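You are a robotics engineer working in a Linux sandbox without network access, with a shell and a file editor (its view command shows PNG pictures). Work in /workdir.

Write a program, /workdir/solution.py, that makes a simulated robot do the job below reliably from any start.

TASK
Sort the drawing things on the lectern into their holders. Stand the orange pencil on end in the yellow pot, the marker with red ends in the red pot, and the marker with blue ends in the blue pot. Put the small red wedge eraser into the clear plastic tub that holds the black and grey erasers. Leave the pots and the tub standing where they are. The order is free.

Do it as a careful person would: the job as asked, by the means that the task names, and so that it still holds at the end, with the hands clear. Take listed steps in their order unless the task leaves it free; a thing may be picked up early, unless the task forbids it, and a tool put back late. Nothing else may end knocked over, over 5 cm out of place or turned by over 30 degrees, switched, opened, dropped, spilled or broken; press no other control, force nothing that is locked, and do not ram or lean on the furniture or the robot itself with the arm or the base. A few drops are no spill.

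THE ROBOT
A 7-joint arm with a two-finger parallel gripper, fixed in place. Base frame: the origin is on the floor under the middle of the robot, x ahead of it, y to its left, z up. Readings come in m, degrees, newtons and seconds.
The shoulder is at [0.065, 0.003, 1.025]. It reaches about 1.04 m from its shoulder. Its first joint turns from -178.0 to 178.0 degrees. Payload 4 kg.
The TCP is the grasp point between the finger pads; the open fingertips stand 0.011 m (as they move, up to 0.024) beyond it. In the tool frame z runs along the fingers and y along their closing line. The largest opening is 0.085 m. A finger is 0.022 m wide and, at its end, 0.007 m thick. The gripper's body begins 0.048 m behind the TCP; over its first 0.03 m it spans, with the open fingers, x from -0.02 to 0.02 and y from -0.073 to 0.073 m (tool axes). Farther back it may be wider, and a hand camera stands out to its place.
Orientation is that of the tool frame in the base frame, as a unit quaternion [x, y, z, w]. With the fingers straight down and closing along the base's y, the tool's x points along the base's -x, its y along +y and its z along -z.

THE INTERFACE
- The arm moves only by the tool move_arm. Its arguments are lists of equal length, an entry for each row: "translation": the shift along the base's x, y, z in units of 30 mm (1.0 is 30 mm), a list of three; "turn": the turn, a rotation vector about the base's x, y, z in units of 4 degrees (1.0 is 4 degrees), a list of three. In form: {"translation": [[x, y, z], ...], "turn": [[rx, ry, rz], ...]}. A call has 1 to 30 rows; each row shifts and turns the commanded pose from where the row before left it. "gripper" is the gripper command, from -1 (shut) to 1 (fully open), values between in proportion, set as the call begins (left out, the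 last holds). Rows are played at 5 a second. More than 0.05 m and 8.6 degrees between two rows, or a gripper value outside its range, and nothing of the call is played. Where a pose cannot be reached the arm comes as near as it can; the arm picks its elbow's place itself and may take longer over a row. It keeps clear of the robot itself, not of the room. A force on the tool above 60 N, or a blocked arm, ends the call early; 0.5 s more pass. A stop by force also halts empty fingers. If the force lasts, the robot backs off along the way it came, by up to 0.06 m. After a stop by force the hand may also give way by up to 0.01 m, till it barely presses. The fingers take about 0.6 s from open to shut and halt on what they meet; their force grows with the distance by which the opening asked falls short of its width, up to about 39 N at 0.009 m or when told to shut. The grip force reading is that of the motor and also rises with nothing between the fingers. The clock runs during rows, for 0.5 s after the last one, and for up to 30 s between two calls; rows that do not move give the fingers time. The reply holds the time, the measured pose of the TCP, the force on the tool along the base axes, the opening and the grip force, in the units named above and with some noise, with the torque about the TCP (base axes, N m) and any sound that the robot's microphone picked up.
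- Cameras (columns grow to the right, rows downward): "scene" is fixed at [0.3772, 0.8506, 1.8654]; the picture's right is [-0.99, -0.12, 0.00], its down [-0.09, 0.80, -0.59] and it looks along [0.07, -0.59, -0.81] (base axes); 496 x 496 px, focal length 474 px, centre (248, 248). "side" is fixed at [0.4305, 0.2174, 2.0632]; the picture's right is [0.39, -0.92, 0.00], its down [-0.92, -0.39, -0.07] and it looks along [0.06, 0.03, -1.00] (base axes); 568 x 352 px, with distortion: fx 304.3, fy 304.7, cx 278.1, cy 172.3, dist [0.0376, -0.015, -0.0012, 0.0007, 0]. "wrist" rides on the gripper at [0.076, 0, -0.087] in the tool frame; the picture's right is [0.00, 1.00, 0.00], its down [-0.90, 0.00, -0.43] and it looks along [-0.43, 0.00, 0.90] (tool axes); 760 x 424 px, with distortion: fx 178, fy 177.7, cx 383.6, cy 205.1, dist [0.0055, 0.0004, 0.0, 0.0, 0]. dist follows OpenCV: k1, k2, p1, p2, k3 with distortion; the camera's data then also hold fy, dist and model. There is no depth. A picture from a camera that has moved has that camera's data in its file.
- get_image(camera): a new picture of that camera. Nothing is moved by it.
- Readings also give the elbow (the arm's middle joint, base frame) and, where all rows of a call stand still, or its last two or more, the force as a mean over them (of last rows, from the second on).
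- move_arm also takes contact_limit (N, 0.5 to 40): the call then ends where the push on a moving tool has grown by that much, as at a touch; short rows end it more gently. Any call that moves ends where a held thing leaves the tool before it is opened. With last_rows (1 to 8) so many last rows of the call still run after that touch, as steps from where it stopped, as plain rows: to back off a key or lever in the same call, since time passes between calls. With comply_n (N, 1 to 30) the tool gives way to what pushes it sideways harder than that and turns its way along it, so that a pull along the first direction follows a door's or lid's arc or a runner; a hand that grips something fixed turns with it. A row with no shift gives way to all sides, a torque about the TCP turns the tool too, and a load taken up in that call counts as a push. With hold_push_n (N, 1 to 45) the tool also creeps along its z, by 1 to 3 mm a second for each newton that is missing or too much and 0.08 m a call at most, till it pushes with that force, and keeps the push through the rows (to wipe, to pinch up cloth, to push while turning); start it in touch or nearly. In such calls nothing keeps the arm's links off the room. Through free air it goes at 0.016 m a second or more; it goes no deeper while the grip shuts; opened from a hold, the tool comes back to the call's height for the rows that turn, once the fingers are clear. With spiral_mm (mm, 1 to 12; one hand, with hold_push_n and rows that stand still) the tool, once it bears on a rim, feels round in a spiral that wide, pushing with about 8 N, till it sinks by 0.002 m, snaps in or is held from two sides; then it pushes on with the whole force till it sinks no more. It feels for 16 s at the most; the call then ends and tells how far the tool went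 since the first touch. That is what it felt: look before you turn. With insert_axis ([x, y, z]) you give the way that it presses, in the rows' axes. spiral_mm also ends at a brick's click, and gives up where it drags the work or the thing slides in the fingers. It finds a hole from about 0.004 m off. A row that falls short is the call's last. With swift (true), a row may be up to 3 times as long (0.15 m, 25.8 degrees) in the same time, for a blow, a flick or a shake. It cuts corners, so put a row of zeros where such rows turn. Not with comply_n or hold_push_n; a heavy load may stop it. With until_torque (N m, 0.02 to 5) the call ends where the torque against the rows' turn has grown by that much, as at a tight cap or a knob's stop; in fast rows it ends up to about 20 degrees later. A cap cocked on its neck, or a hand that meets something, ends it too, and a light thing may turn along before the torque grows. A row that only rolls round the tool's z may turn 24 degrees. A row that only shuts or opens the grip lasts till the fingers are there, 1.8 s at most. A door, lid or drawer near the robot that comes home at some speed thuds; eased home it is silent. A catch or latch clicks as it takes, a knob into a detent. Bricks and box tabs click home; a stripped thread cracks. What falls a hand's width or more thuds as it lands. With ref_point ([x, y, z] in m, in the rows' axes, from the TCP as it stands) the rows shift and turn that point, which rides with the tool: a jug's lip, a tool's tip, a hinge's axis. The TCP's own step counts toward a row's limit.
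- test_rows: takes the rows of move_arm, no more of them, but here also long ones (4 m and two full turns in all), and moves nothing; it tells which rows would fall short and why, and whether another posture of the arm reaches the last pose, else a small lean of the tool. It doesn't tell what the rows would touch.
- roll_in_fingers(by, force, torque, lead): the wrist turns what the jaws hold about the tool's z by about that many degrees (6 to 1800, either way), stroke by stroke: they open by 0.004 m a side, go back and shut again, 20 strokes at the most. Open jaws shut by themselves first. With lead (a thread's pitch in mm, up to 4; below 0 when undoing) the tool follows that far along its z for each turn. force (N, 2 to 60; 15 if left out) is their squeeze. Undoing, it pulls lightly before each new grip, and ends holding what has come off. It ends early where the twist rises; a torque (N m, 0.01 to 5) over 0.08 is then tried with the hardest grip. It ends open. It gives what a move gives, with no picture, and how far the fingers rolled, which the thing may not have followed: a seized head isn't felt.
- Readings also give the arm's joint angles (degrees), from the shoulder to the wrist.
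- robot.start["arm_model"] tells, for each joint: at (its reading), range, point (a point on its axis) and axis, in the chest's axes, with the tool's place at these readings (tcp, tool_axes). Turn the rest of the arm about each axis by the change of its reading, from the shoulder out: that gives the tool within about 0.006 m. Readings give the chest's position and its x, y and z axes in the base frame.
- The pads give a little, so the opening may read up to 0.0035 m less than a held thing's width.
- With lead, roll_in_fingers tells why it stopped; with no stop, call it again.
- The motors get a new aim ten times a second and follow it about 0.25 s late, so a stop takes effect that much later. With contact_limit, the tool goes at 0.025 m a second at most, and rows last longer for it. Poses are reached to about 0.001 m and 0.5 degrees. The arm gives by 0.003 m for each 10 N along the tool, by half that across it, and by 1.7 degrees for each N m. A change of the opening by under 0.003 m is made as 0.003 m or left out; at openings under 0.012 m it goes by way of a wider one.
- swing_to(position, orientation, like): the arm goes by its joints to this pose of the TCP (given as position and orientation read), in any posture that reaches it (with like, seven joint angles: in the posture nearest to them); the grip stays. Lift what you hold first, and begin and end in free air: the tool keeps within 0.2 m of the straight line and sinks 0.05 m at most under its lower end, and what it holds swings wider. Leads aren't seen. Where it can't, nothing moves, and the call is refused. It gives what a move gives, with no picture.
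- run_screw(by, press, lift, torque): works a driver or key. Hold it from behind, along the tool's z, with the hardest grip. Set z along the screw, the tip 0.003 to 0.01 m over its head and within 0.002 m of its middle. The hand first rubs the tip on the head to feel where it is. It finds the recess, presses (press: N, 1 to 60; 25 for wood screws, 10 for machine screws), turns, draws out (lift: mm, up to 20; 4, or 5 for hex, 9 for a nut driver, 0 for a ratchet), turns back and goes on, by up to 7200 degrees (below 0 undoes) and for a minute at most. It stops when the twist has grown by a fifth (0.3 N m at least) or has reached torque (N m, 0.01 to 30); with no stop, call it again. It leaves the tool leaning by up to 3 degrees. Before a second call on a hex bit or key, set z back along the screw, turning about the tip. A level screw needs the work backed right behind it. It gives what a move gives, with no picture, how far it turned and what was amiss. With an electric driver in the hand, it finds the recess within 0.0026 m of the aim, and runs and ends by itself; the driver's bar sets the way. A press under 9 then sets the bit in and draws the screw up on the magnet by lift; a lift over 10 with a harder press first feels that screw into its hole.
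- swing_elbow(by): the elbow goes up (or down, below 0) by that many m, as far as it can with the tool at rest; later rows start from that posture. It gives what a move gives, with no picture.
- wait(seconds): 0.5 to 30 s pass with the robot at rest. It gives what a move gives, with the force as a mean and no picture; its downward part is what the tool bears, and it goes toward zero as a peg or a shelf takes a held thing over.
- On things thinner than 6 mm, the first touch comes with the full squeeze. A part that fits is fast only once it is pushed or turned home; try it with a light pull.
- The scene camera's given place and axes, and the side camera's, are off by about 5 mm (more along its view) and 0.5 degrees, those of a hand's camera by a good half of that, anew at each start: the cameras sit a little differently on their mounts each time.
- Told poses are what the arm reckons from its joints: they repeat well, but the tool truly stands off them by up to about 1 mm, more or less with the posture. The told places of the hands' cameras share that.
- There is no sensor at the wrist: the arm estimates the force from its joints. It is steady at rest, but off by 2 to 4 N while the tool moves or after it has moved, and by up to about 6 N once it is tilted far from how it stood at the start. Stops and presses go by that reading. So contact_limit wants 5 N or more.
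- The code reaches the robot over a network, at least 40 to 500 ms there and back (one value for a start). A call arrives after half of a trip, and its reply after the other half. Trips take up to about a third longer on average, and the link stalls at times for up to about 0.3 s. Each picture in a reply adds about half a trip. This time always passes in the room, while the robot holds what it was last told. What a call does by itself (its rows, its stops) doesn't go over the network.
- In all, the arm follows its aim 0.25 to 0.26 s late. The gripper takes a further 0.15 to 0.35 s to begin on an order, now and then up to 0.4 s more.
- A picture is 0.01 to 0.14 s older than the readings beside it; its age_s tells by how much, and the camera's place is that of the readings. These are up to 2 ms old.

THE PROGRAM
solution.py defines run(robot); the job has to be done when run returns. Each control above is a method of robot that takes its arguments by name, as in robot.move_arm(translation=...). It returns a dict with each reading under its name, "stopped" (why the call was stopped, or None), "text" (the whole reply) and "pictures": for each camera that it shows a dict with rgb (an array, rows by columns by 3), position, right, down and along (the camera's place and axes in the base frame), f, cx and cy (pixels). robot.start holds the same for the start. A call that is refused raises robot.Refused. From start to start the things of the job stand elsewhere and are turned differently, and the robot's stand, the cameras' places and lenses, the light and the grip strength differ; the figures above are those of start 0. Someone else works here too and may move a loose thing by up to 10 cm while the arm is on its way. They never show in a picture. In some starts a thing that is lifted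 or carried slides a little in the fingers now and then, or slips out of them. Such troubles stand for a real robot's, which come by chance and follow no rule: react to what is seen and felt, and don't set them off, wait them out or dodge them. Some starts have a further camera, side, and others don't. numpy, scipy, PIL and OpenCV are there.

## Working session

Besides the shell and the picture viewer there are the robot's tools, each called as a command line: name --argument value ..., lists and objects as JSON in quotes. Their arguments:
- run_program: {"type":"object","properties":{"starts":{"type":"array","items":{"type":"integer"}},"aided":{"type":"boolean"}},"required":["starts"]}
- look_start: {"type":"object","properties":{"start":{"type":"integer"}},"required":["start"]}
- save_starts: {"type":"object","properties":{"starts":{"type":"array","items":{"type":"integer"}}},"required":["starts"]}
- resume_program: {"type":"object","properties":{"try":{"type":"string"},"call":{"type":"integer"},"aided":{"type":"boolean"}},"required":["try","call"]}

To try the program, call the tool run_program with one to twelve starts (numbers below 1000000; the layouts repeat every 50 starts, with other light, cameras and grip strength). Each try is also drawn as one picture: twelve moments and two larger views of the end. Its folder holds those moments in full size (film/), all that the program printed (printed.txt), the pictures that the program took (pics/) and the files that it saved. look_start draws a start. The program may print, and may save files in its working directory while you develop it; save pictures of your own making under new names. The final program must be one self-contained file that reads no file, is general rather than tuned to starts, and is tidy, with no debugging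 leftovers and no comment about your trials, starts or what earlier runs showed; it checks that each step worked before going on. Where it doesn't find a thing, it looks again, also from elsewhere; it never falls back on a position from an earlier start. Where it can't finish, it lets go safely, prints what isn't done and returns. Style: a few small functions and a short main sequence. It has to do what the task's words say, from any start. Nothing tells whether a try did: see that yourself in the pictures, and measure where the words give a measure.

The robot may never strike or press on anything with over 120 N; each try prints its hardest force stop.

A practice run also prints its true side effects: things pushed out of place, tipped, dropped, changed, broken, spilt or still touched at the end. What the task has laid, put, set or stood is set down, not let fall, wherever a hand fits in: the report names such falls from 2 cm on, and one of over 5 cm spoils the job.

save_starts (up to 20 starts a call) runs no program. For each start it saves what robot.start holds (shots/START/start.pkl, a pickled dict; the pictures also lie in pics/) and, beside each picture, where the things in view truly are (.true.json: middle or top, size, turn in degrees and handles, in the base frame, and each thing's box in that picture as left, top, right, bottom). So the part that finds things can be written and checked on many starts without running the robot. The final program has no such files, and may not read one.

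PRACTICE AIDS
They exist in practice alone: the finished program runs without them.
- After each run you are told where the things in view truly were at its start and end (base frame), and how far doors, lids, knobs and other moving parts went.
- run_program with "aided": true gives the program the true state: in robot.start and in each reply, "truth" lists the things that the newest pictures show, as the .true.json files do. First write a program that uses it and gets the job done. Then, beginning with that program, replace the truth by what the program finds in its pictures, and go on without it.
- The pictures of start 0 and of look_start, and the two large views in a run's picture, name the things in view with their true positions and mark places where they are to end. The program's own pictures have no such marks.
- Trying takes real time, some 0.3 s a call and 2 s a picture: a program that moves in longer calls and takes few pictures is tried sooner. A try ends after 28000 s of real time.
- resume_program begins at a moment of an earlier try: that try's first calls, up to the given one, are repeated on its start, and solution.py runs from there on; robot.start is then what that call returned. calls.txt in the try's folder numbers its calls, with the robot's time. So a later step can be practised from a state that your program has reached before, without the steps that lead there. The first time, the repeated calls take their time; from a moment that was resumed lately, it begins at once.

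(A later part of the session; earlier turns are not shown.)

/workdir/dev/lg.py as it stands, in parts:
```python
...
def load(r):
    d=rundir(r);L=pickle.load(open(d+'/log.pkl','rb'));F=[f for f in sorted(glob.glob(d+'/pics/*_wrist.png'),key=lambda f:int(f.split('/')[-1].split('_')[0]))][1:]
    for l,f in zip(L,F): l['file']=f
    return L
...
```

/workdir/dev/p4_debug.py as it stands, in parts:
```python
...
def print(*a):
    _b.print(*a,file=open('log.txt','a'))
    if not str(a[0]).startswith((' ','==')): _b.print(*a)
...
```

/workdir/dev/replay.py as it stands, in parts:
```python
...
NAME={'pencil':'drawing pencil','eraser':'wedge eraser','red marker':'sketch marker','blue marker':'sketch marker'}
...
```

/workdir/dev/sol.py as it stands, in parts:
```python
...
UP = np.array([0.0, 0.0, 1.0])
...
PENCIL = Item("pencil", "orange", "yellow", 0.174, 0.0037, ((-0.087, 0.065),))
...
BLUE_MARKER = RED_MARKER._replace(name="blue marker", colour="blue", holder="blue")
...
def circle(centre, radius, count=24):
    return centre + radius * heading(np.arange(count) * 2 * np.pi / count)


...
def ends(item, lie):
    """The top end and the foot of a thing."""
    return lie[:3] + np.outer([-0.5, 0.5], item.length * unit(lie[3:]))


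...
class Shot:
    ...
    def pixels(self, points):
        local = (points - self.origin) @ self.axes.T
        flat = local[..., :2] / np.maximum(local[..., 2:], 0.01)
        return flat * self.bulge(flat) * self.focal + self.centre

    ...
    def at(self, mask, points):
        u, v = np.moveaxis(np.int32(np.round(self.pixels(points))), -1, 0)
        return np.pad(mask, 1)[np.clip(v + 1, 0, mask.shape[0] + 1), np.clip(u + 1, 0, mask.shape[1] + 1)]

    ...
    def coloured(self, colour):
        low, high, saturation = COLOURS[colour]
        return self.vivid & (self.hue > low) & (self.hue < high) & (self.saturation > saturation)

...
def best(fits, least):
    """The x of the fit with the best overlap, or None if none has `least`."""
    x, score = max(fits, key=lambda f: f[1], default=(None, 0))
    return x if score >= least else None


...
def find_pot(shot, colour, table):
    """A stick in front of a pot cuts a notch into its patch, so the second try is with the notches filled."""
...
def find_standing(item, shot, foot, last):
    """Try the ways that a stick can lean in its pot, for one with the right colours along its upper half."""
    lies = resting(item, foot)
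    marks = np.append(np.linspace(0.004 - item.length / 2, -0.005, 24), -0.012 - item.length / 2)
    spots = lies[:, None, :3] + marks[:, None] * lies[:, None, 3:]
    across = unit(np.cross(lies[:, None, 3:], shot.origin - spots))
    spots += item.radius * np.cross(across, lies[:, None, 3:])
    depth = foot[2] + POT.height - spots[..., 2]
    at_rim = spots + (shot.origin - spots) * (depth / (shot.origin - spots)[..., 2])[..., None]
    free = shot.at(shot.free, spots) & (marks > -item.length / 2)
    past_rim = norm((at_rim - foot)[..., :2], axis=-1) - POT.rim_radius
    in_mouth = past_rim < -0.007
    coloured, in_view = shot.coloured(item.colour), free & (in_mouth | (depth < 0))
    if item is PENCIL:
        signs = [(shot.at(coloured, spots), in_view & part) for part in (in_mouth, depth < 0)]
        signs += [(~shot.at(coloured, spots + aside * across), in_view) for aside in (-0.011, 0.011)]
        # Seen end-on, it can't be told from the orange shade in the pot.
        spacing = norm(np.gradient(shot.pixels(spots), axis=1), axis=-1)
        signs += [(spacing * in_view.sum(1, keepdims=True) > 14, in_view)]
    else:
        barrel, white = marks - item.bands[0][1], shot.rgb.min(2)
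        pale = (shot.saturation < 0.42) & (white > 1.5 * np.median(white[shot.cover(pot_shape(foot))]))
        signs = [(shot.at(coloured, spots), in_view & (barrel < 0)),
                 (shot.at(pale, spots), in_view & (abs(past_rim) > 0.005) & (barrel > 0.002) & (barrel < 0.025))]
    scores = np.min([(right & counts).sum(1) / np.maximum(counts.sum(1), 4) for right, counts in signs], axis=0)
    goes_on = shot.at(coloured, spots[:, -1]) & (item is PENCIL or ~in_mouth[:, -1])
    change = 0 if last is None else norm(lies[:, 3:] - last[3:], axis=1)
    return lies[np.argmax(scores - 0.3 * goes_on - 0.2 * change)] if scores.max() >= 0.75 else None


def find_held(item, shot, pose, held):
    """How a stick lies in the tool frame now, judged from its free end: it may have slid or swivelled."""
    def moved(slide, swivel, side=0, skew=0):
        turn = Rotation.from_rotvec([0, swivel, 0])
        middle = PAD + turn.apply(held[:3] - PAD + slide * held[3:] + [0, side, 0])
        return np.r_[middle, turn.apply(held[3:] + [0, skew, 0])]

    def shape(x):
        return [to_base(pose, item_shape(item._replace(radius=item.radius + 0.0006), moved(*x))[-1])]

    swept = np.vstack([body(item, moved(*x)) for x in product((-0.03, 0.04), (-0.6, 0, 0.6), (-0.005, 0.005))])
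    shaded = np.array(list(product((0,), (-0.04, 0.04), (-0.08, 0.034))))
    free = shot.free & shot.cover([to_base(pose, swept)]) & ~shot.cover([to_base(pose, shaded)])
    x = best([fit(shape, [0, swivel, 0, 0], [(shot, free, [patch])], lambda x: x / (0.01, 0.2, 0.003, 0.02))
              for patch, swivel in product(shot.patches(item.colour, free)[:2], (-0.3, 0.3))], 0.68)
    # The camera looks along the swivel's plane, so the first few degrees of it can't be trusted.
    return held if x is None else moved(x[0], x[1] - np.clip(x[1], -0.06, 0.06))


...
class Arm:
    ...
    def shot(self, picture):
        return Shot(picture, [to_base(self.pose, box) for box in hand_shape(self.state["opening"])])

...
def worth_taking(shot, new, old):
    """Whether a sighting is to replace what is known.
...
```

```bash
cd /workdir; echo "### 90028"; grep -v "^  fingers\|^  way" runs/015_start90028/log.txt | cut -c1-170 | sed -n '1,200p' | grep -n "pic\|==\|:" | head -80; echo "### 731019"; grep -n -A40 "== blue marker" runs/015_start731019/log.txt | cut -c1-190 | head -50; cat dev/lg.py dev/tstand.py
```

```text
### 90028
3:  pic1 z0.9423 red[0.545 0.306 0.942] blu[0.475 0.515 0.942] ERA[0.539 0.031 0.948] RED[0.402 0.272 0.95 ] BLU[0.333 0.606 0.95 ]
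4:  pic1 z0.9423 red[0.545 0.304 0.942] blu[0.474 0.515 0.942] ERA[0.539 0.029 0.948] RED[0.4  0.27 0.95] BLU[0.332 0.607 0.95 ]
5:  pic2 z0.9423 red[0.545 0.306 0.942] blu[0.476 0.515 0.942] RED[0.402 0.271 0.95 ] BLU[0.334 0.606 0.95 ]
6:  pic3 z0.9423 red[0.545 0.304 0.942] blu[0.474 0.515 0.942] ERA[0.54  0.028 0.948] RED[0.4  0.27 0.95]
7:  pic4 z0.9423 red[0.547 0.306 0.942] blu[0.477 0.516 0.942] BLU[0.334 0.608 0.95 ]
8:  pic5 z0.9423 yel[0.384 0.049 0.942] red[0.544 0.304 0.942] ERA[0.538 0.029 0.948] RED[0.399 0.269 0.95 ]
9:  pic6 z0.9423 blu[0.473 0.516 0.942]
10:  pic7 z0.9423 blu[0.474 0.518 0.942] BLU[0.333 0.609 0.95 ]
11:  pic8 z0.9423 tub[0.657 0.045 0.942] yel[0.381 0.049 0.942] red[0.543 0.304 0.942] PEN[0.657 0.031 0.983] ERA[0.538 0.028 0.948] RED[0.398 0.269 0.95 ]
12:== pencil
13:  pic9 z0.9423 tub[0.655 0.043 0.942] yel[0.381 0.05  0.942] red[0.543 0.305 0.942] PEN[0.657 0.031 0.983] ERA[0.537 0.028 0.948] RED[0.398 0.269 0.95 ]
14:  pic10 z0.9423 tub[0.662 0.045 0.942] yel[0.386 0.051 0.942] PEN[0.663 0.032 0.983] ERA[0.543 0.029 0.948]
15:  pic11 z0.9423 tub[0.663 0.044 0.942] PEN[0.664 0.032 0.983] ERA[0.543 0.029 0.948]
19:  pic12 z0.9423 yel[0.383 0.057 0.942]
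22:  move stopped in row 10: the force on the tool t84 [0.3842, 0.0647, 1.0729] [0.2, -2.7, 0.9] 0.0081 [-5.4, 11.2, 36.4, 120.3, -54.5, 90.4, -41.6]
24:  pic13 stands 23627 0.9674101663351251
25:  pic14 z0.9423 yel[0.383 0.057 0.942]
26:  pic15 z0.9423 tub[0.654 0.044 0.942] yel[0.382 0.05  0.942] red[0.543 0.304 0.942] ERA[0.537 0.028 0.948] RED[0.398 0.27  0.95 ]
27:  pic16 z0.9423 red[0.545 0.306 0.942] blu[0.476 0.515 0.942] RED[0.402 0.272 0.95 ] BLU[0.333 0.606 0.95 ]
28:  pic17 z0.9423 tub[0.658 0.045 0.942] red[0.545 0.304 0.942] blu[0.474 0.515 0.942] ERA[0.54  0.027 0.948] RED[0.399 0.27  0.95 ]
29:  pic18 z0.9423 red[0.547 0.306 0.942] blu[0.477 0.517 0.942] BLU[0.334 0.608 0.95 ]
30:  pic19 z0.9423 tub[0.654 0.047 0.942] yel[0.384 0.049 0.942] red[0.544 0.304 0.942] ERA[0.538 0.029 0.948] RED[0.399 0.27  0.95 ]
31:  pic20 z0.9423 tub[0.663 0.047 0.942] blu[0.473 0.516 0.942]
32:  pic21 z0.9423 blu[0.474 0.518 0.942] BLU[0.333 0.609 0.95 ]
33:  pic22 z0.9423 tub[0.657 0.043 0.942] yel[0.382 0.049 0.942] red[0.543 0.304 0.942] ERA[0.538 0.027 0.948] RED[0.398 0.27  0.95 ]
34:  pic23 z0.9423 blu[0.472 0.514 0.942] RED[0.401 0.273 0.95 ]
35:== pencil
36:  pic24 z0.9423 tub[0.654 0.043 0.942] yel[0.381 0.05  0.942] red[0.542 0.304 0.942] ERA[0.537 0.028 0.948] RED[0.398 0.269 0.95 ]
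37:  pic25 z0.9423 tub[0.656 0.045 0.942] yel[0.381 0.05  0.942] red[0.543 0.304 0.942] ERA[0.537 0.027 0.948] RED[0.398 0.269 0.95 ]
38:  pic26 z0.9423 red[0.545 0.306 0.942] blu[0.475 0.515 0.942] RED[0.402 0.272 0.95 ] BLU[0.333 0.606 0.95 ]
39:  pic27 z0.9423 tub[0.658 0.045 0.942] red[0.545 0.304 0.942] blu[0.474 0.515 0.942] ERA[0.54  0.028 0.948] RED[0.399 0.27  0.95 ]
40:  pic28 z0.9423 red[0.547 0.307 0.942] blu[0.477 0.517 0.942] BLU[0.334 0.608 0.95 ]
41:  pic29 z0.9423 tub[0.654 0.046 0.942] yel[0.384 0.049 0.942] red[0.544 0.304 0.942] PEN*[0.376 0.073 1.025] ERA[0.538 0.028 0.948] RED[0.399 0.269 0.95 ]
42:== eraser
43:  pic30 z0.9423 tub[0.657 0.045 0.942] red[0.543 0.305 0.942] ERA[0.538 0.028 0.948] RED[0.398 0.27  0.95 ]
44:  pic31 z0.9423 tub[0.658 0.042 0.942] red[0.544 0.304 0.942] ERA[0.539 0.027 0.948] RED[0.399 0.27  0.95 ]
45:  pic32 z0.9423 tub[0.661 0.044 0.942] ERA[0.54  0.027 0.948] RED[0.399 0.27  0.95 ]
47:  move stopped in row 11: the force on the tool t176 [0.5401, 0.0268, 0.9676] [-0.7, -1.0, 1.8] 0.0385 [12.3, 27.0, 14.1, 86.5, -6.8, 67.1, 20.3]
49:  pic33 z0.9436 tub[0.662 0.044 0.944] red[0.547 0.303 0.944]
51:  move stopped in row 10: the force on the tool t191 [0.6611, 0.0444, 0.9734] [-0.3, -1.4, 1.9] 0.0187 [7.1, 43.6, 6.9, 54.9, -4.8, 81.5, 43.8]
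53:  pic34 z0.9436
54:  pic35 z0.9436 tub[0.661 0.044 0.944] red[0.546 0.304 0.944] ERA*[0.662 0.044 0.953]
55:== red marker
56:  pic36 z0.9436 tub[0.656 0.047 0.944] yel[0.384 0.048 0.944] red[0.544 0.304 0.944] blu[0.474 0.513 0.944] ERA*[0.658 0.046 0.953] RED[0.4   0.27  0.951] BLU[0.333 0.605
57:  pic37 z0.9436 yel[0.382 0.055 0.944] red[0.541 0.305 0.944] PEN*[0.385 0.079 1.027] RED[0.398 0.271 0.951]
58:  pic38 z0.9436 yel[0.383 0.055 0.944] red[0.539 0.305 0.944] RED[0.398 0.271 0.951]
60:  move stopped in row 11: the force on the tool t216 [0.3636, 0.3165, 0.9697] [-1.4, -0.5, 3.6] 0.0369 [75.2, 35.0, 10.9, 86.4, 28.4, 81.2, -128.5]
62:  pic39 z0.9442 red[0.542 0.311 0.944]
65:  move stopped in row 10: the force on the tool t235 [0.5426, 0.3075, 1.0802] [-0.5, -1.4, 2.3] 0.0148 [19.0, 27.2, 12.3, 80.0, -50.3, 73.7, -83.2]
67:  pic40 stands 11370 0.9439753737906772
68:  pic41 z0.9442 red[0.542 0.312 0.944] blu[0.472 0.522 0.944] RED*[0.542 0.337 1.021]
69:== blue marker
70:  pic42 z0.9442 red[0.544 0.307 0.944] blu[0.475 0.515 0.944] RED*[0.54  0.331 1.021] BLU[0.334 0.606 0.952]
71:  pic43 z0.9442 blu[0.475 0.52  0.944] BLU[0.335 0.612 0.952]
72:  pic44 z0.9442 blu[0.473 0.522 0.944] BLU[0.336 0.612 0.952]
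74:  move stopped in row 11: the force on the tool t261 [0.3337, 0.5553, 0.9696] [-1.0, -3.3, 1.2] 0.0369 [35.1, 30.6, -26.4, 98.7, -22.9, 20.9, 53.3]
76:  pic45 z0.9441 red[0.549 0.31  0.944] blu[0.479 0.521 0.944]
79:  move stopped in row 12: the force on the tool t282 [0.4747, 0.5204, 1.0793] [0.1, -2.1, 1.8] 0.0148 [62.1, 37.3, -12.9, 63.7, 51.7, 71.7, 94.7]
81:  pic46 stands 11713 0.9440792282079741
82:  pic47 z0.9441 red[0.549 0.31  0.944] blu[0.478 0.52  0.944] BLU*[0.503 0.52  1.021]
83:  pic48 z0.9441 tub[0.656 0.047 0.944] red[0.544 0.304 0.944] ERA*[0.658 0.046 0.954] RED*[0.54  0.325 1.018]
84:  pic49 z0.9441 tub[0.655 0.044 0.944] yel[0.382 0.05  0.944] red[0.542 0.303 0.944] ERA*[0.656 0.044 0.954] RED*[0.534 0.323 1.019]
85:  pic50 z0.9441 red[0.546 0.306 0.944] blu[0.475 0.515 0.944] RED*[0.543 0.327 1.019] BLU*[0.499 0.514 1.02 ]
86:  pic51 z0.9441 red[0.544 0.307 0.944] blu[0.474 0.514 0.944] RED*[0.537 0.33  1.021] BLU*[0.498 0.514 1.02 ]
87:  pic52 z0.9441 tub[0.657 0.047 0.944] red[0.544 0.304 0.944] blu[0.474 0.513 0.944] ERA*[0.66  0.045 0.954] RED*[0.548 0.316 1.022] BLU*[0.497 0.511 1.02 ]
88:  pic53 z0.9441 red[0.545 0.308 0.944] blu[0.477 0.517 0.944] RED*[0.54  0.332 1.022] BLU*[0.5   0.516 1.02 ]
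89:  pic54 z0.9441 tub[0.652 0.048 0.944] yel[0.384 0.051 0.944] red[0.543 0.304 0.944] ERA*[0.655 0.047 0.954]
90:  pic55 z0.9441 tub[0.663 0.049 0.944] blu[0.474 0.515 0.944] ERA*[0.662 0.046 0.954] BLU*[0.498 0.512 1.02 ]
91:  pic56 z0.9441 blu[0.472 0.518 0.944] BLU*[0.496 0.516 1.02 ]
92:  pic57 z0.9441 tub[0.656 0.043 0.944] yel[0.382 0.049 0.944] red[0.543 0.303 0.944] ERA*[0.658 0.044 0.954] RED*[0.543 0.328 1.021]
93:  pic58 z0.9441 blu[0.471 0.514 0.944]
94:== pencil
95:  pic59 z0.9441 tub[0.655 0.044 0.944] yel[0.382 0.05  0.944] red[0.542 0.303 0.944] ERA*[0.657 0.043 0.954] RED*[0.542 0.328 1.021]
96:  pic60 z0.9441 tub[0.654 0.044 0.944] yel[0.382 0.05  0.944] red[0.542 0.303 0.944] ERA*[0.656 0.044 0.954] RED*[0.542 0.328 1.021]
97:  pic61 z0.9441 red[0.544 0.307 0.944] blu[0.474 0.514 0.944] RED*[0.542 0.332 1.021] BLU*[0.498 0.512 1.02 ]
98:  pic62 z0.9441 tub[0.658 0.047 0.944] red[0.545 0.305 0.944] blu[0.474 0.514 0.944] ERA*[0.66  0.046 0.954] RED*[0.548 0.333 1.022] BLU*[0.498 0.511 1.02 ]
99:  pic63 z0.9441 red[0.545 0.308 0.944] blu[0.477 0.517 0.944] RED*[0.54  0.332 1.022] BLU*[0.5   0.517 1.02 ]
100:  pic64 z0.9441 tub[0.653 0.049 0.944] yel[0.384 0.051 0.944] red[0.544 0.304 0.944] PEN*[0.379 0.074 1.026] ERA*[0.656 0.047 0.954] RED*[0.54  0.318 1.013]
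101:  pic65 z0.9441 tub[0.656 0.046 0.944] red[0.544 0.304 0.944] ERA*[0.658 0.046 0.954] RED*[0.539 0.329 1.02 ]
102:  pic66 z0.9441 tub[0.655 0.044 0.944] yel[0.382 0.05  0.944] red[0.542 0.303 0.944] ERA*[0.656 0.044 0.954] RED*[0.543 0.326 1.02 ]
### 731019
72:== blue marker
73-  pic30 z0.9449 red[0.49  0.301 0.945] blu[0.522 0.505 0.945] RED*[0.509 0.286 1.022] BLU[0.413 0.515 0.952]
74-  way True 1.87 (180, np.float64(0.05199999999999999), 85, 7, 0)
75-  fingers None t201 [0.3763, 0.546, 1.0959] [1.4, -0.9, -0.2] 0.0368 [64.4, 49.5, 2.4, 21.2, 7.0, 106.7, -126.2]
76-  pic31 z0.9449 blu[0.529 0.511 0.945] BLU[0.421 0.522 0.952]
77-  pic32 z0.9449 blu[0.528 0.511 0.945] BLU[0.421 0.523 0.952]
78-  move None t206 [0.3961, 0.5697, 0.986] [0.2, -1.3, 0.3] 0.0368 [64.0, 52.6, 2.4, 35.3, 6.6, 89.9, -127.9]
79-  move stopped in row 13: the force on the tool t209 [0.3978, 0.5712, 0.9721] [0.4, -1.5, -0.3] 0.0368 [63.1, 52.7, 0.5, 37.5, 7.6, 87.3, -129.0]
80-  feel_down -0.0018 t209 [0.3978, 0.5712, 0.9721] [0.4, -1.5, -0.3] 0.0368 [63.1, 52.7, 0.5, 37.5, 7.6, 87.3, -129.0]
81-  fingers None t211 [0.3978, 0.5715, 0.9745] [2.6, 0.8, -1.1] 0.0153 [63.1, 52.6, 0.5, 37.3, 7.6, 87.5, -129.0]
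82-  way True 1.50 (345, (7, 7))
83-  pic33 z0.9446 yel[0.476 0.151 0.945] red[0.499 0.293 0.945] blu[0.533 0.5   0.945]
84-  held [0.0506 0.0017 0.0259 0.9962 0.     0.0872] -> [ 0.0246  0.0017  0.0116  0.9107  0.     -0.413 ] err [0.496 0.449 1.153]
85-blue marker: there is no clear way
86-  way True 1.21 (345, (7, 7))
87-  pic34 z0.9446 yel[0.476 0.149 0.945] red[0.499 0.293 0.945] blu[0.533 0.5   0.945]
88-  held [0.0506 0.0017 0.0259 0.9962 0.     0.0872] -> [0.0521 0.0017 0.0261 0.9962 0.     0.0872] err [0.484 0.442 1.128]
89-  move None t232 [0.5262, 0.5004, 1.0893] [0.2, 0.4, 1.2] 0.0153 [74.8, 49.8, 3.4, 66.6, 77.6, 81.1, 64.7]
90-  move stopped in row 8: the force on the tool  t234 [0.5268, 0.4998, 1.0825] [0.7, -0.3, 2.0] 0.0153 [75.0, 50.6, 3.8, 67.3, 78.2, 81.0, 63.5]
91-  feel_down 0.0041 t234 [0.5268, 0.4998, 1.0825] [0.7, -0.3, 2.0] 0.0153 [75.0, 50.6, 3.8, 67.3, 78.2, 81.0, 63.5]
92-  pic35 stands 25035 0.9529858198522069
93-  fingers None t236 [0.527, 0.4997, 1.0836] [-0.1, 0.1, 0.6] 0.03 [74.8, 50.3, 3.6, 67.0, 77.8, 80.9, 64.0]
94-  pic36 z0.9446 yel[0.476 0.149 0.945] red[0.499 0.293 0.945] blu[0.533 0.501 0.945] BLU*[0.554 0.487 1.022]
95-  pic37 z0.9446 tub[0.655 0.049 0.945] yel[0.466 0.16  0.945] red[0.489 0.301 0.945] blu[0.522 0.505 0.945] ERA*[0.659 0.042 0.954] RED*[0.509 0.286 1.022] BLU*[0.543 0.492 1.022]
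96-  pic38 z0.9446 tub[0.651 0.048 0.945] yel[0.467 0.16  0.945] red[0.489 0.301 0.945] blu[0.521 0.505 0.945] ERA*[0.659 0.043 0.954] RED*[0.509 0.286 1.023]
97-  pic39 z0.9446 yel[0.466 0.158 0.945] red[0.49  0.3   0.945] RED*[0.508 0.283 1.022]
98-  pic40 z0.9446 tub[0.655 0.05  0.945] yel[0.467 0.16  0.945] red[0.49  0.302 0.945] blu[0.523 0.505 0.945] ERA*[0.66  0.043 0.954] RED*[0.512 0.291 1.021] BLU*[0.544 0.492 1.022]
99-  pic41 z0.9446 blu[0.524 0.506 0.945] BLU*[0.548 0.501 1.022]
100-  pic42 z0.9446 tub[0.655 0.049 0.945] yel[0.467 0.159 0.945] red[0.489 0.301 0.945] ERA*[0.658 0.041 0.954] RED*[0.513 0.294 1.022]
101-  pic43 z0.9446 yel[0.468 0.155 0.945] blu[0.524 0.505 0.945] PEN*[0.48  0.173 1.024] BLU*[0.545 0.492 1.022]
102-All four things are in their holders.
import pickle,glob,json,sys,numpy as np,cv2
sys.path.insert(0,'/workdir/dev')
from sol import *
np.set_printoptions(precision=4, suppress=True, linewidth=200)
def rundir(r):
    r=str(r).split('_'); return glob.glob(f'/workdir/runs/{int(r[0]):03d}_start{r[1] if r[1:] else "*"}')[0]
def load(r):
    d=rundir(r);L=pickle.load(open(d+'/log.pkl','rb'));F=[f for f in sorted(glob.glob(d+'/pics/*_wrist.png'),key=lambda f:int(f.split('/')[-1].split('_')[0]))][1:]
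    for l,f in zip(L,F): l['file']=f
    return L
def shot(l):
    p=dict(l['picture'],rgb=cv2.imread(l['file'])[...,::-1])
    return Shot(p,[to_base(l['pose'],b) for b in hand_shape(l['opening'])])
if __name__=='__main__':
    L=load(sys.argv[1]);ims=[]
    for i in sys.argv[2:]:
        im=cv2.imread(L[int(i)]['file']);cv2.putText(im,i,(8,24),0,.8,(0,255,0),2);ims.append(im)
    if len(ims)%2: ims.append(ims[0]*0)
    cv2.imwrite('/workdir/dev/t.png',np.vstack([np.hstack(ims[i:i+2]) for i in range(0,len(ims),2)]))
from lg import *
from replay import err,NAME
ims=[]
for a in sys.argv[1:]:
    r,i,k=a.split(':');item=ITEMS[int(k)];l=load(r)[int(i)];s=shot(l);foot=find_pot(s,item.holder,l['table'])
    lie=find_standing(item,s,foot,None);K=2
    im=cv2.resize(cv2.imread(l['file']),None,fx=K,fy=K,interpolation=cv2.INTER_CUBIC)
    if lie is not None:
        p,q=np.int32((s.pixels(ends(item,lie))+.5)*K);cv2.line(im,p,q,(0,255,0),1);cv2.circle(im,p,4,(0,255,0),1)
    c=np.int32(s.pixels(foot+.1*UP)*K)+300;im=np.pad(im,((300,300),(300,300),(0,0)));im=im[max(c[1]-130,0):,max(c[0]-150,0):][:260,:300];im=np.pad(im,((0,260-len(im)),(0,300-im.shape[1]),(0,0))).copy()
    cv2.putText(im,a,(8,24),0,.6,(0,255,0),1);ims.append(im)
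while len(ims)%5: ims.append(ims[0]*0)
cv2.imwrite('t.png',np.vstack([np.hstack(ims[i:i+5]) for i in range(0,len(ims),5)]))
```

```bash
cd /workdir/dev; OMP_NUM_THREADS=1 python lg.py 15_90028 5 14 15 19 && cp t.png t_a.png; OMP_NUM_THREADS=1 python lg.py 15_731019 33 34 && cp t.png t_b.png
```

```text
(no output)
```

View /workdir/dev/t_a.png

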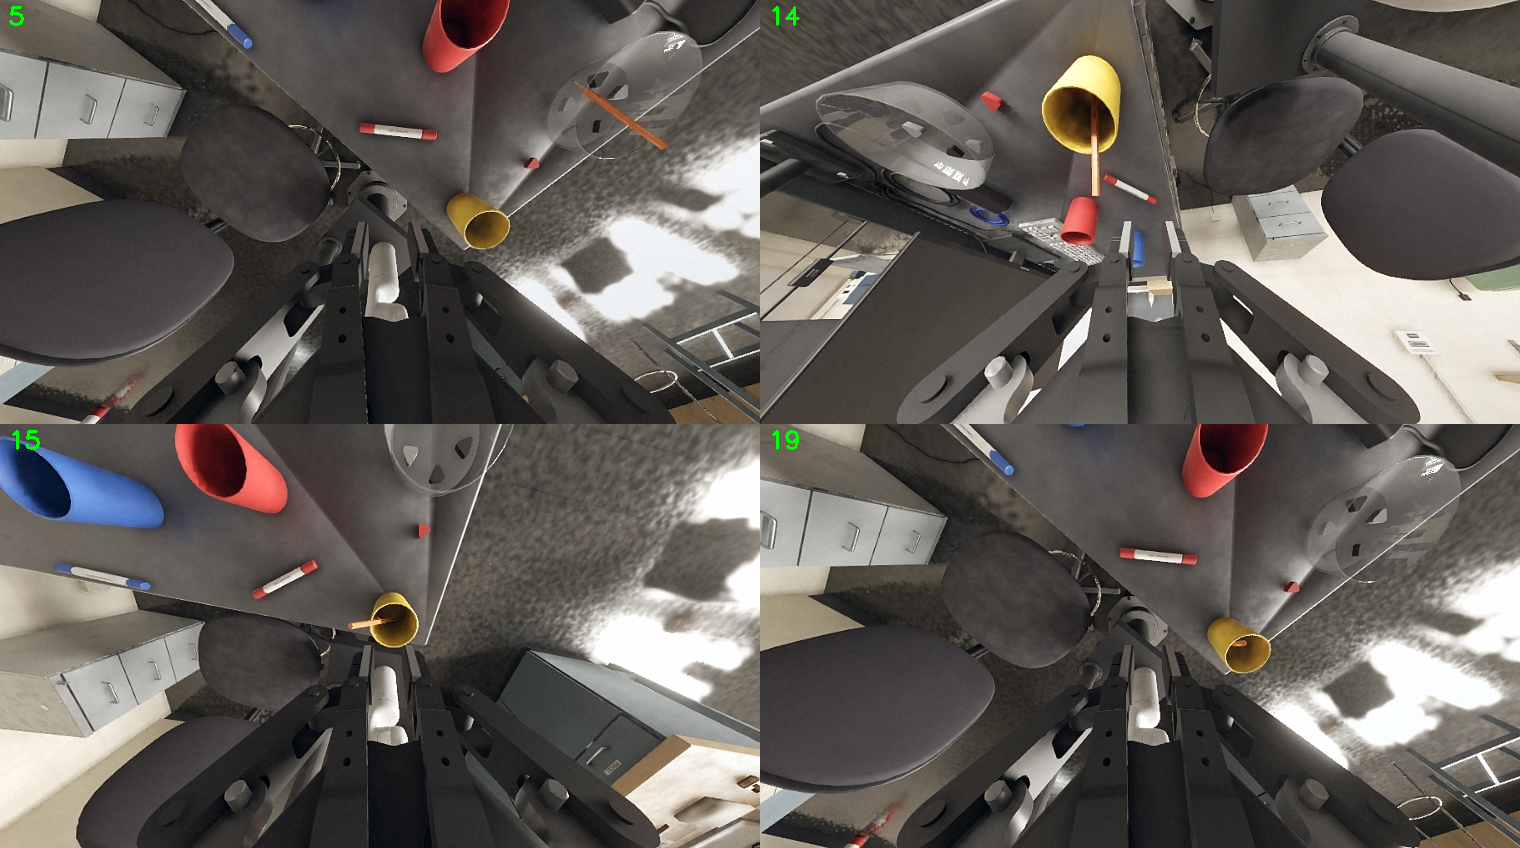

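View /workdir/dev/t_b.png

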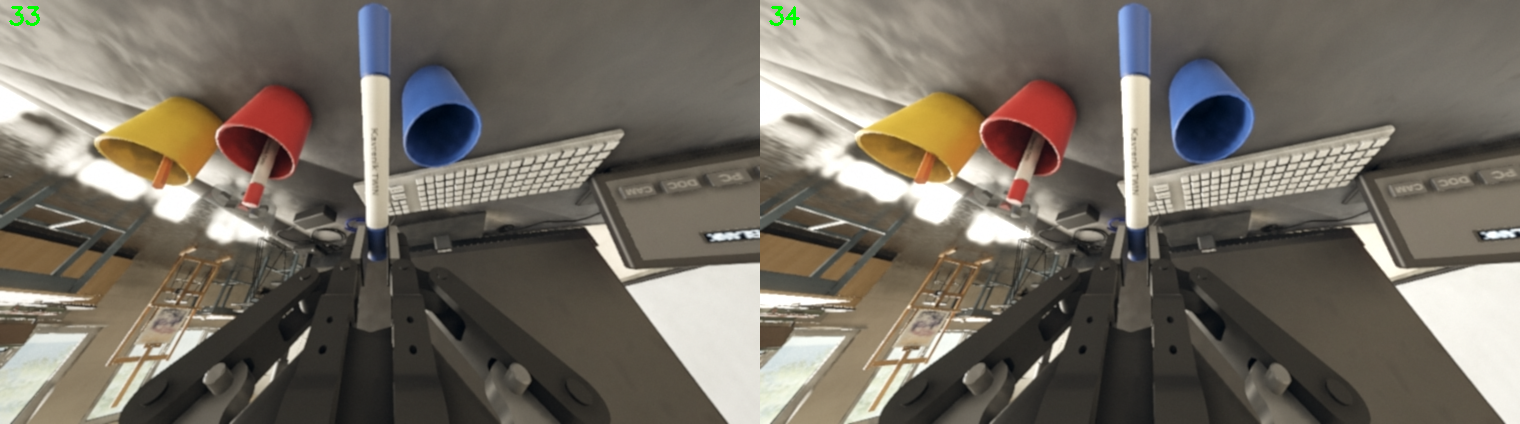

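```bash
cd /workdir/dev; cat > tdbg.py <<'E'
from lg import *
import sol,inspect
src=inspect.getsource(sol.find_standing).replace("    return lies[np.argmax","    k=scores.argmax(); print('   best',scores[k],[(int((r&c)[k].sum()),int(c[k].sum())) for r,c in signs])\n    return lies[np.argmax")
exec(src,sol.__dict__)
L=load('15_90028')
for i in (14,15,19,22,24,25,38,49):
    l=L[i];s=shot(l);foot=find_pot(s,'yellow',l['table']);print(i,foot);sol.find_standing(PENCIL,s,foot,None)
l=L[14];s=shot(l)
print(np.round(s.hue[100:200:10,329:341]).astype(int));print(np.round(s.saturation[100:200:10,329:341],2))
src=inspect.getsource(sol.find_held).replace("x = best([","x = best(show([").replace("(-0.3, 0.3))], 0.68)","(-0.3, 0.3))]), 0.68)")
def show(f): [print('   ',*g) for g in f]; return f
sol.show=show; exec(src,sol.__dict__)
L=load('15_731019')
for i in (33,34):
    l=L[i];print(i,sol.find_held(BLUE_MARKER,shot(l),l['pose'],l['held']))
E
OMP_NUM_THREADS=1 python tdbg.py; cat tstand2.py tswivel.py
```

```text
14 [0.3827 0.0572 0.9423]
   best 0.7368421052631579 [(12, 12), (14, 19), (24, 24), (24, 24), (19, 24)]
15 [0.3816 0.0499 0.9423]
   best 0.7391304347826086 [(15, 19), (17, 23), (17, 23), (23, 23), (23, 23)]
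19 [0.3844 0.0493 0.9423]
   best 0.5789473684210527 [(11, 16), (11, 19), (19, 19), (19, 19), (16, 19)]
22 [0.3816 0.0489 0.9423]
   best 0.7272727272727273 [(18, 18), (19, 22), (16, 22), (17, 22), (16, 22)]
24 [0.381  0.0504 0.9423]
   best 0.6666666666666666 [(4, 6), (14, 20), (24, 24), (23, 24), (24, 24)]
25 [0.3815 0.0501 0.9423]
   best 0.6111111111111112 [(5, 8), (11, 18), (22, 24), (21, 24), (24, 24)]
38 [0.383  0.0552 0.9436]
   best 0.0 [(0, 0), (0, 0), (0, 0), (0, 0), (0, 0)]
49 [0.3824 0.0502 0.9441]
   best 0.5833333333333334 [(16, 24), (15, 23), (14, 24), (14, 24), (24, 24)]
[[27 27 25 22 19 17 18 19 21 23 29 36]
 [12 18 17 18 18 18 20 20 20 20 20 16]
 [21 20 20 19 18 18 20 21 24 27 26 27]
 [32 28 24 21 19 19 18 18 19 22 25 28]
 [32 31 32 31 31 28 26 25 24 26 31 36]
 [48 48 48 42 41 38 41 44 34 37 44 49]
 [ 6 17 24 28 32 36 39 40 28 24 20 14]
 [-8  9 23 30 34 35 40 49 31 26 22 15]
 [-3  9 23 31 33 34 34 48 30 27 24 17]
 [-1 10 22 29 32 48 48 35 30 28 25 20]]
[[0.72 0.71 0.67 0.7  0.77 0.76 0.74 0.7  0.73 0.87 0.92 0.81]
 [0.57 0.73 0.6  0.66 0.75 0.76 0.74 0.69 0.65 0.71 0.63 0.52]
 [0.68 0.78 0.67 0.69 0.72 0.7  0.7  0.72 0.69 0.69 0.69 0.65]
 [0.76 0.81 0.73 0.73 0.73 0.69 0.67 0.75 0.78 0.78 0.8  0.7 ]
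 [0.86 0.82 0.55 0.41 0.28 0.21 0.19 0.26 0.62 0.8  0.88 0.81]
 [0.4  0.4  0.4  0.31 0.17 0.09 0.08 0.17 0.56 0.69 0.59 0.53]
 [0.19 0.33 0.37 0.28 0.2  0.12 0.09 0.14 0.38 0.49 0.45 0.28]
 [0.19 0.26 0.34 0.22 0.19 0.14 0.1  0.1  0.28 0.41 0.43 0.32]
 [0.21 0.27 0.36 0.24 0.24 0.2  0.18 0.4  0.42 0.53 0.52 0.4 ]
 [0.21 0.29 0.4  0.28 0.27 0.4  0.4  0.26 0.41 0.52 0.49 0.37]]
    [-0.0312  0.5718 -0.0007 -0.0484] 0.011684570166141056
    [-0.0311  0.573   0.0152 -0.0503] 0.9277178384273093
    [ 0.0013 -0.0153 -0.0062 -0.0078] 0.9083422473632227
    [ 0.0013 -0.0153 -0.0062 -0.0078] 0.9083422633883197
33 [ 0.0246  0.0017  0.0116  0.9107  0.     -0.413 ]
    [-0.0311  0.4602  0.0029 -0.0377] 0.0322275509616402
    [-0.0292  0.4665  0.0161 -0.0153] 0.8476617496531613
    [ 0.0014 -0.0174 -0.0063 -0.0087] 0.9059166659389395
    [ 0.0014 -0.0174 -0.0063 -0.0087] 0.9059166659389395
34 [0.0521 0.0017 0.0261 0.9962 0.     0.0872]
from lg import *
from replay import NAME
import collections
C=collections.Counter();E=collections.defaultdict(list)
for r in sys.argv[1:]:
    for i,l in enumerate(load(r)):
        if 'feet' not in l or not l['truth']: continue
        s=shot(l)
        for it in ((PENCIL,) if 'ML' in __import__('os').environ else (PENCIL,RED_MARKER,BLUE_MARKER)):
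            f=find_pot(s,it.holder,l['table'])
            if not worth_taking(s,f,l['feet'].get(it.holder)) or not l['items']: continue
            t=[t for t in l['truth'] if t['name']==NAME[it.name] and norm((t['centre']-f)[:2])<.035 and t['centre'][2]<1.05 and t.get('tilt',0)>45]
            lie=find_standing(it,s,f,None);C[it.name,bool(t),lie is not None]+=1
            if bool(t)!=(lie is not None): E[it.name,bool(t)].append(f'{r}:{i}')
for k in sorted(C): print(k,C[k])
for k in E: print(k,*E[k][:6])
from lg import *
import os,sol
from multiprocessing import Pool
src=open('theld2.py').read();exec(src[:src.index("if __name__")] if "if __name__" in src else src[:src.index("for r in sys")])
RUNS=[f"{int(os.path.basename(d)[:3])}_{d.split('start')[1]}" for d in sorted(glob.glob('/workdir/runs/00[89]*')+glob.glob('/workdir/runs/011*'))]
if os.environ.get("FH"): exec("from "+os.environ["FH"]+" import find_held")
CASES=[(0,0),(12,0),(0,12),(-8,-25)]
def corrupt(h,slide,deg):
    R=Rotation.from_rotvec([0,np.radians(deg),0]);return np.r_[PAD+R.apply(h[:3]-PAD+slide/1000*h[3:]),R.apply(h[3:])]
def one(r):
    out=[];seen=set()
    for i,l in enumerate(load(r)):
        if 'held' not in l or l['item'] in seen: continue
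        seen.add(l['item']);item,t=true_held(l);s=shot(l);s.bare=s.free&~s.cover([pot_shape(l['feet'][c])[0] for c in POTS if c in l['feet']],2)
        for c in CASES:
            h=corrupt(l['held'],*c);f=find_held(item,s,l['pose'],h);e=ends(item,f)[1]-ends(item,t)[1]
            out.append((item is PENCIL,c,1000*norm(e-t[3:]*(e@t[3:])),1000*abs(e@t[3:]),f is h,f'{r}:{i}',np.degrees(np.arctan2(f[3],f[5])-np.arctan2(t[3],t[5]))))
    return out
if __name__=='__main__':
    R=sum(Pool(2).map(one,RUNS,1),[])
    for p in (True,False):
        for c in CASES:
            a=np.array([r[2:5] for r in R if r[0]==p and r[1]==c]);print('pencil' if p else 'marker',c,len(a),'side',np.percentile(a[:,0],[50,90,100]).round(),'along',np.percentile(a[:,1],[50,90,100]).round(),'bias',np.median([r[6] for r in R if r[0]==p and r[1]==c]).round(1),'same',int(a[:,2].sum()),max((r for r in R if r[0]==p and r[1]==c),key=lambda r:r[2])[5])
```

```bash
cd /workdir/dev; export OMP_NUM_THREADS=1
RUNS=$(ls -d ../runs/01[1-4]* ../runs/00[89]* | sed 's/.*runs\/0*//; s/_start/_/')
cat > tstand3.py <<'E'
from lg import *
from replay import NAME
import os,collections
from multiprocessing import Pool
def one(r):
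    out=[]
    unaided=r.startswith(('15_','10_'))
    for i,l in enumerate(L:=load(r)):
        if 'feet' not in l or not l['items']: continue
        if not unaided and not l['truth']: continue
        s=shot(l);f=find_pot(s,'yellow',l['table'])
        if not worth_taking(s,f,l['feet'].get('yellow')): continue
        if unaided: t=i>min(k for k,m in enumerate(L) if m.get('item')=='pencil')
        else: t=any(t['name']=='drawing pencil' and norm((t['centre']-f)[:2])<.035 and t['centre'][2]<1.05 and t.get('tilt',0)>45 for t in l['truth'])
        out.append((r,i,t,f))
    return out
if __name__=='__main__':
    R=[f"{int(os.path.basename(d)[:3])}_{d.split('start')[1]}" for d in sorted(glob.glob('/workdir/runs/00[89]*')+glob.glob('/workdir/runs/01[0-5]*')) if os.path.exists(d+'/log.pkl')]
    C=sum(Pool(2).map(one,R,1),[]);pickle.dump(C,open('stand_cases.pkl','wb'));print(len(C),sum(c[2] for c in C))
E
time python tstand3.py; python tswivel.py
```

```text
728 450
pencil (0, 0) 24 side [ 3.  6. 16.] along [ 2.  6. 12.] bias 0.3 same 2 8_12:8
pencil (12, 0) 24 side [ 3.  8. 20.] along [ 3. 11. 14.] bias 0.2 same 2 8_12:8
pencil (0, 12) 24 side [11. 19. 26.] along [ 4.  7. 11.] bias 4.1 same 2 9_19:6
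pencil (-8, -25) 24 side [12. 30. 49.] along [ 3.  9. 19.] bias -6.5 same 2 11_761219:9
marker (0, 0) 48 side [ 2.  8. 14.] along [3. 7. 9.] bias 0.4 same 5 11_20205:24
marker (12, 0) 48 side [ 2.  8. 15.] along [ 3. 11. 22.] bias 0.2 same 7 8_7:19
marker (0, 12) 48 side [11. 26. 46.] along [ 3.  7. 33.] bias 5.6 same 7 11_761219:30
marker (-8, -25) 48 side [ 6. 38. 49.] along [ 3. 22. 27.] bias -2.7 same 6 8_9:23
real	0m47.177s
user	1m29.943s
sys	0m1.261s
```

```bash
cd /workdir/dev; export OMP_NUM_THREADS=1
cat > tstand4.py <<'E'
from lg import *
import sol,inspect
from multiprocessing import Pool
base=inspect.getsource(sol.find_standing).replace("    return lies[np.argmax(scores - 0.3 * goes_on - 0.2 * change)] if scores.max() >= 0.75 else None","    return scores.max()")
old="signs = [(shot.at(coloured, spots), in_view & part) for part in (in_mouth, depth < 0)]"
V={'old':base,
 'flank':base.replace(old,"orange = np.any([shot.at(coloured, spots + aside * across) for aside in (-0.0028, 0, 0.0028)], axis=0)\n        signs = [(orange, in_view & part) for part in (in_mouth, depth < 0)]"),
 'both':base.replace(old,"orange = np.median([shot.at(coloured, spots + aside * across) for aside in (-0.003, 0, 0.003)], axis=0)>0\n        orange|=shot.at(coloured,spots)\n        signs = [(orange, in_view & part) for part in (in_mouth, depth < 0)]"),
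}
F={}
for k,v in V.items():
    g=dict(sol.__dict__);exec(v,g);F[k]=g['find_standing']
C=pickle.load(open('stand_cases.pkl','rb'));LL={}
def one(c):
    r,i,t,f=c
    if r not in LL: LL[r]=load(r)
    s=shot(LL[r][i]);return [F[k](PENCIL,s,f,None) for k in F]
if __name__=='__main__':
    S=np.array(Pool(2).map(one,C,20));T=np.array([c[2] for c in C]);pickle.dump((S,T),open('stand_scores.pkl','wb'))
    for j,k in enumerate(F):
        print(k,*[f'thr{t}: miss {(S[T,j]<t).sum()}/{T.sum()} false {(S[~T,j]>=t).sum()}/{(~T).sum()};' for t in (.6,.65,.7,.75,.8,.85)])
E
time python tstand4.py
```

```text
old thr0.6: miss 60/450 false 12/278; thr0.65: miss 79/450 false 9/278; thr0.7: miss 87/450 false 5/278; thr0.75: miss 91/450 false 3/278; thr0.8: miss 98/450 false 1/278; thr0.85: miss 106/450 false 1/278;
flank thr0.6: miss 42/450 false 35/278; thr0.65: miss 55/450 false 29/278; thr0.7: miss 66/450 false 18/278; thr0.75: miss 78/450 false 12/278; thr0.8: miss 89/450 false 7/278; thr0.85: miss 97/450 false 5/278;
both thr0.6: miss 59/450 false 14/278; thr0.65: miss 77/450 false 12/278; thr0.7: miss 87/450 false 6/278; thr0.75: miss 91/450 false 3/278; thr0.8: miss 98/450 false 1/278; thr0.85: miss 106/450 false 1/278;
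real	0m38.558s
user	1m13.856s
sys	0m1.920s
```

```bash
cd /workdir/dev; export OMP_NUM_THREADS=1; python - <<'E'
import pickle,numpy as np,collections
C=pickle.load(open('stand_cases.pkl','rb'));S,T=pickle.load(open('stand_scores.pkl','rb'))
R=collections.defaultdict(list)
for c,s in zip(C,S):
    if c[2]: R[c[0]].append((c[1],s[0]))
for r,v in R.items():
    a=np.array([x[1] for x in v])
    if (a<.75).mean()>.3: print(r,len(a),' '.join(f'{i}:{x:.2f}' for i,x in v[:14]))
print('false',[(c[0],c[1],round(s[0],2)) for c,s in zip(C,S) if not c[2] and s[0]>=.6])
E
```

```text
9_19 8 42:0.81 43:0.61 45:0.29 46:0.00 50:0.87 51:1.00 55:1.00 62:1.00
9_24 7 8:1.00 9:0.00 10:1.00 15:1.00 16:0.00 20:1.00 27:0.50
10_23 3 7:1.00 8:0.54 27:1.00
10_26 4 11:1.00 12:0.44 18:0.91 30:0.46
10_28 5 11:1.00 12:0.50 18:0.38 23:1.00 31:0.56
10_29 6 15:1.00 16:0.88 22:0.28 23:1.00 24:0.50 35:1.00
11_761219 11 14:0.28 15:0.61 16:0.71 17:0.75 20:0.86 21:0.50 22:0.94 26:1.00 32:1.00 33:0.61 34:0.28
15_731019 19 12:0.62 13:0.60 14:0.57 16:0.62 17:0.80 18:0.77 19:0.88 20:0.80 23:1.00 24:0.61 25:0.56 29:0.83 36:1.00 37:0.65
15_90028 19 14:0.74 15:0.74 19:0.58 22:0.73 24:0.67 25:0.61 29:0.88 36:0.07 37:0.95 38:0.00 49:0.58 54:0.56 57:0.62 59:0.61
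false [('8_8', 5, np.float64(0.65)), ('13_154', 5, np.float64(0.67)), ('13_171', 24, np.float64(0.69)), ('13_171', 52, np.float64(0.85)), ('13_171', 61, np.float64(0.75)), ('13_171', 70, np.float64(0.75)), ('13_171', 79, np.float64(0.74)), ('13_171', 90, np.float64(0.74)), ('14_154', 60, np.float64(0.61)), ('14_154', 69, np.float64(0.62)), ('15_90028', 9, np.float64(0.68)), ('15_999013', 2, np.float64(0.61))]
```

```bash
cd /workdir/dev; export OMP_NUM_THREADS=1; cat > tm.py <<'E'
from lg import *
import sol,inspect
src=inspect.getsource(sol.find_standing).replace("    return lies[np.argmax","    k=scores.argmax(); return lies[k],' '.join(f'{int((r&c)[k].sum())}/{int(c[k].sum())}' for r,c in signs)\n    return lies[np.argmax")
g=dict(sol.__dict__);exec(src,g);ims=[]
for a in sys.argv[1:]:
    r,i=a.split(':');l=load(r)[int(i)];s=shot(l);foot=find_pot(s,'yellow',l['table']);lie,txt=g['find_standing'](PENCIL,s,foot,None);K=2
    im=cv2.resize(cv2.imread(l['file']),None,fx=K,fy=K,interpolation=cv2.INTER_CUBIC)
    m=cv2.resize(np.uint8(s.coloured('orange')),None,fx=K,fy=K,interpolation=cv2.INTER_NEAREST);cv2.drawContours(im,cv2.findContours(m,cv2.RETR_LIST,cv2.CHAIN_APPROX_NONE)[0],-1,(255,0,255),1)
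    p,q=np.int32((s.pixels(ends(PENCIL,lie))+.5)*K);cv2.circle(im,p,4,(0,255,0),1);cv2.circle(im,q,2,(0,255,0),1)
    c=np.int32(s.pixels(foot+.1*UP)*K)+300;im=np.pad(im,((300,300),(300,300),(0,0)));im=im[max(c[1]-130,0):,max(c[0]-150,0):][:260,:300];im=np.pad(im,((0,260-len(im)),(0,300-im.shape[1]),(0,0))).copy()
    cv2.putText(im,a,(4,16),0,.5,(0,255,0),1);cv2.putText(im,txt,(4,250),0,.5,(0,255,0),1);ims.append(im)
while len(ims)%5: ims.append(ims[0]*0)
cv2.imwrite('t.png',np.vstack([np.hstack(ims[i:i+5]) for i in range(0,len(ims),5)]))
E
python tm.py 15_90028:14 15_90028:15 15_90028:22 15_90028:24 15_90028:49 15_731019:12 15_731019:13 15_731019:14 11_761219:14 11_761219:15 10_28:12 10_28:18 10_26:12 10_29:22 13_171:52
```

```text
(no output)
```

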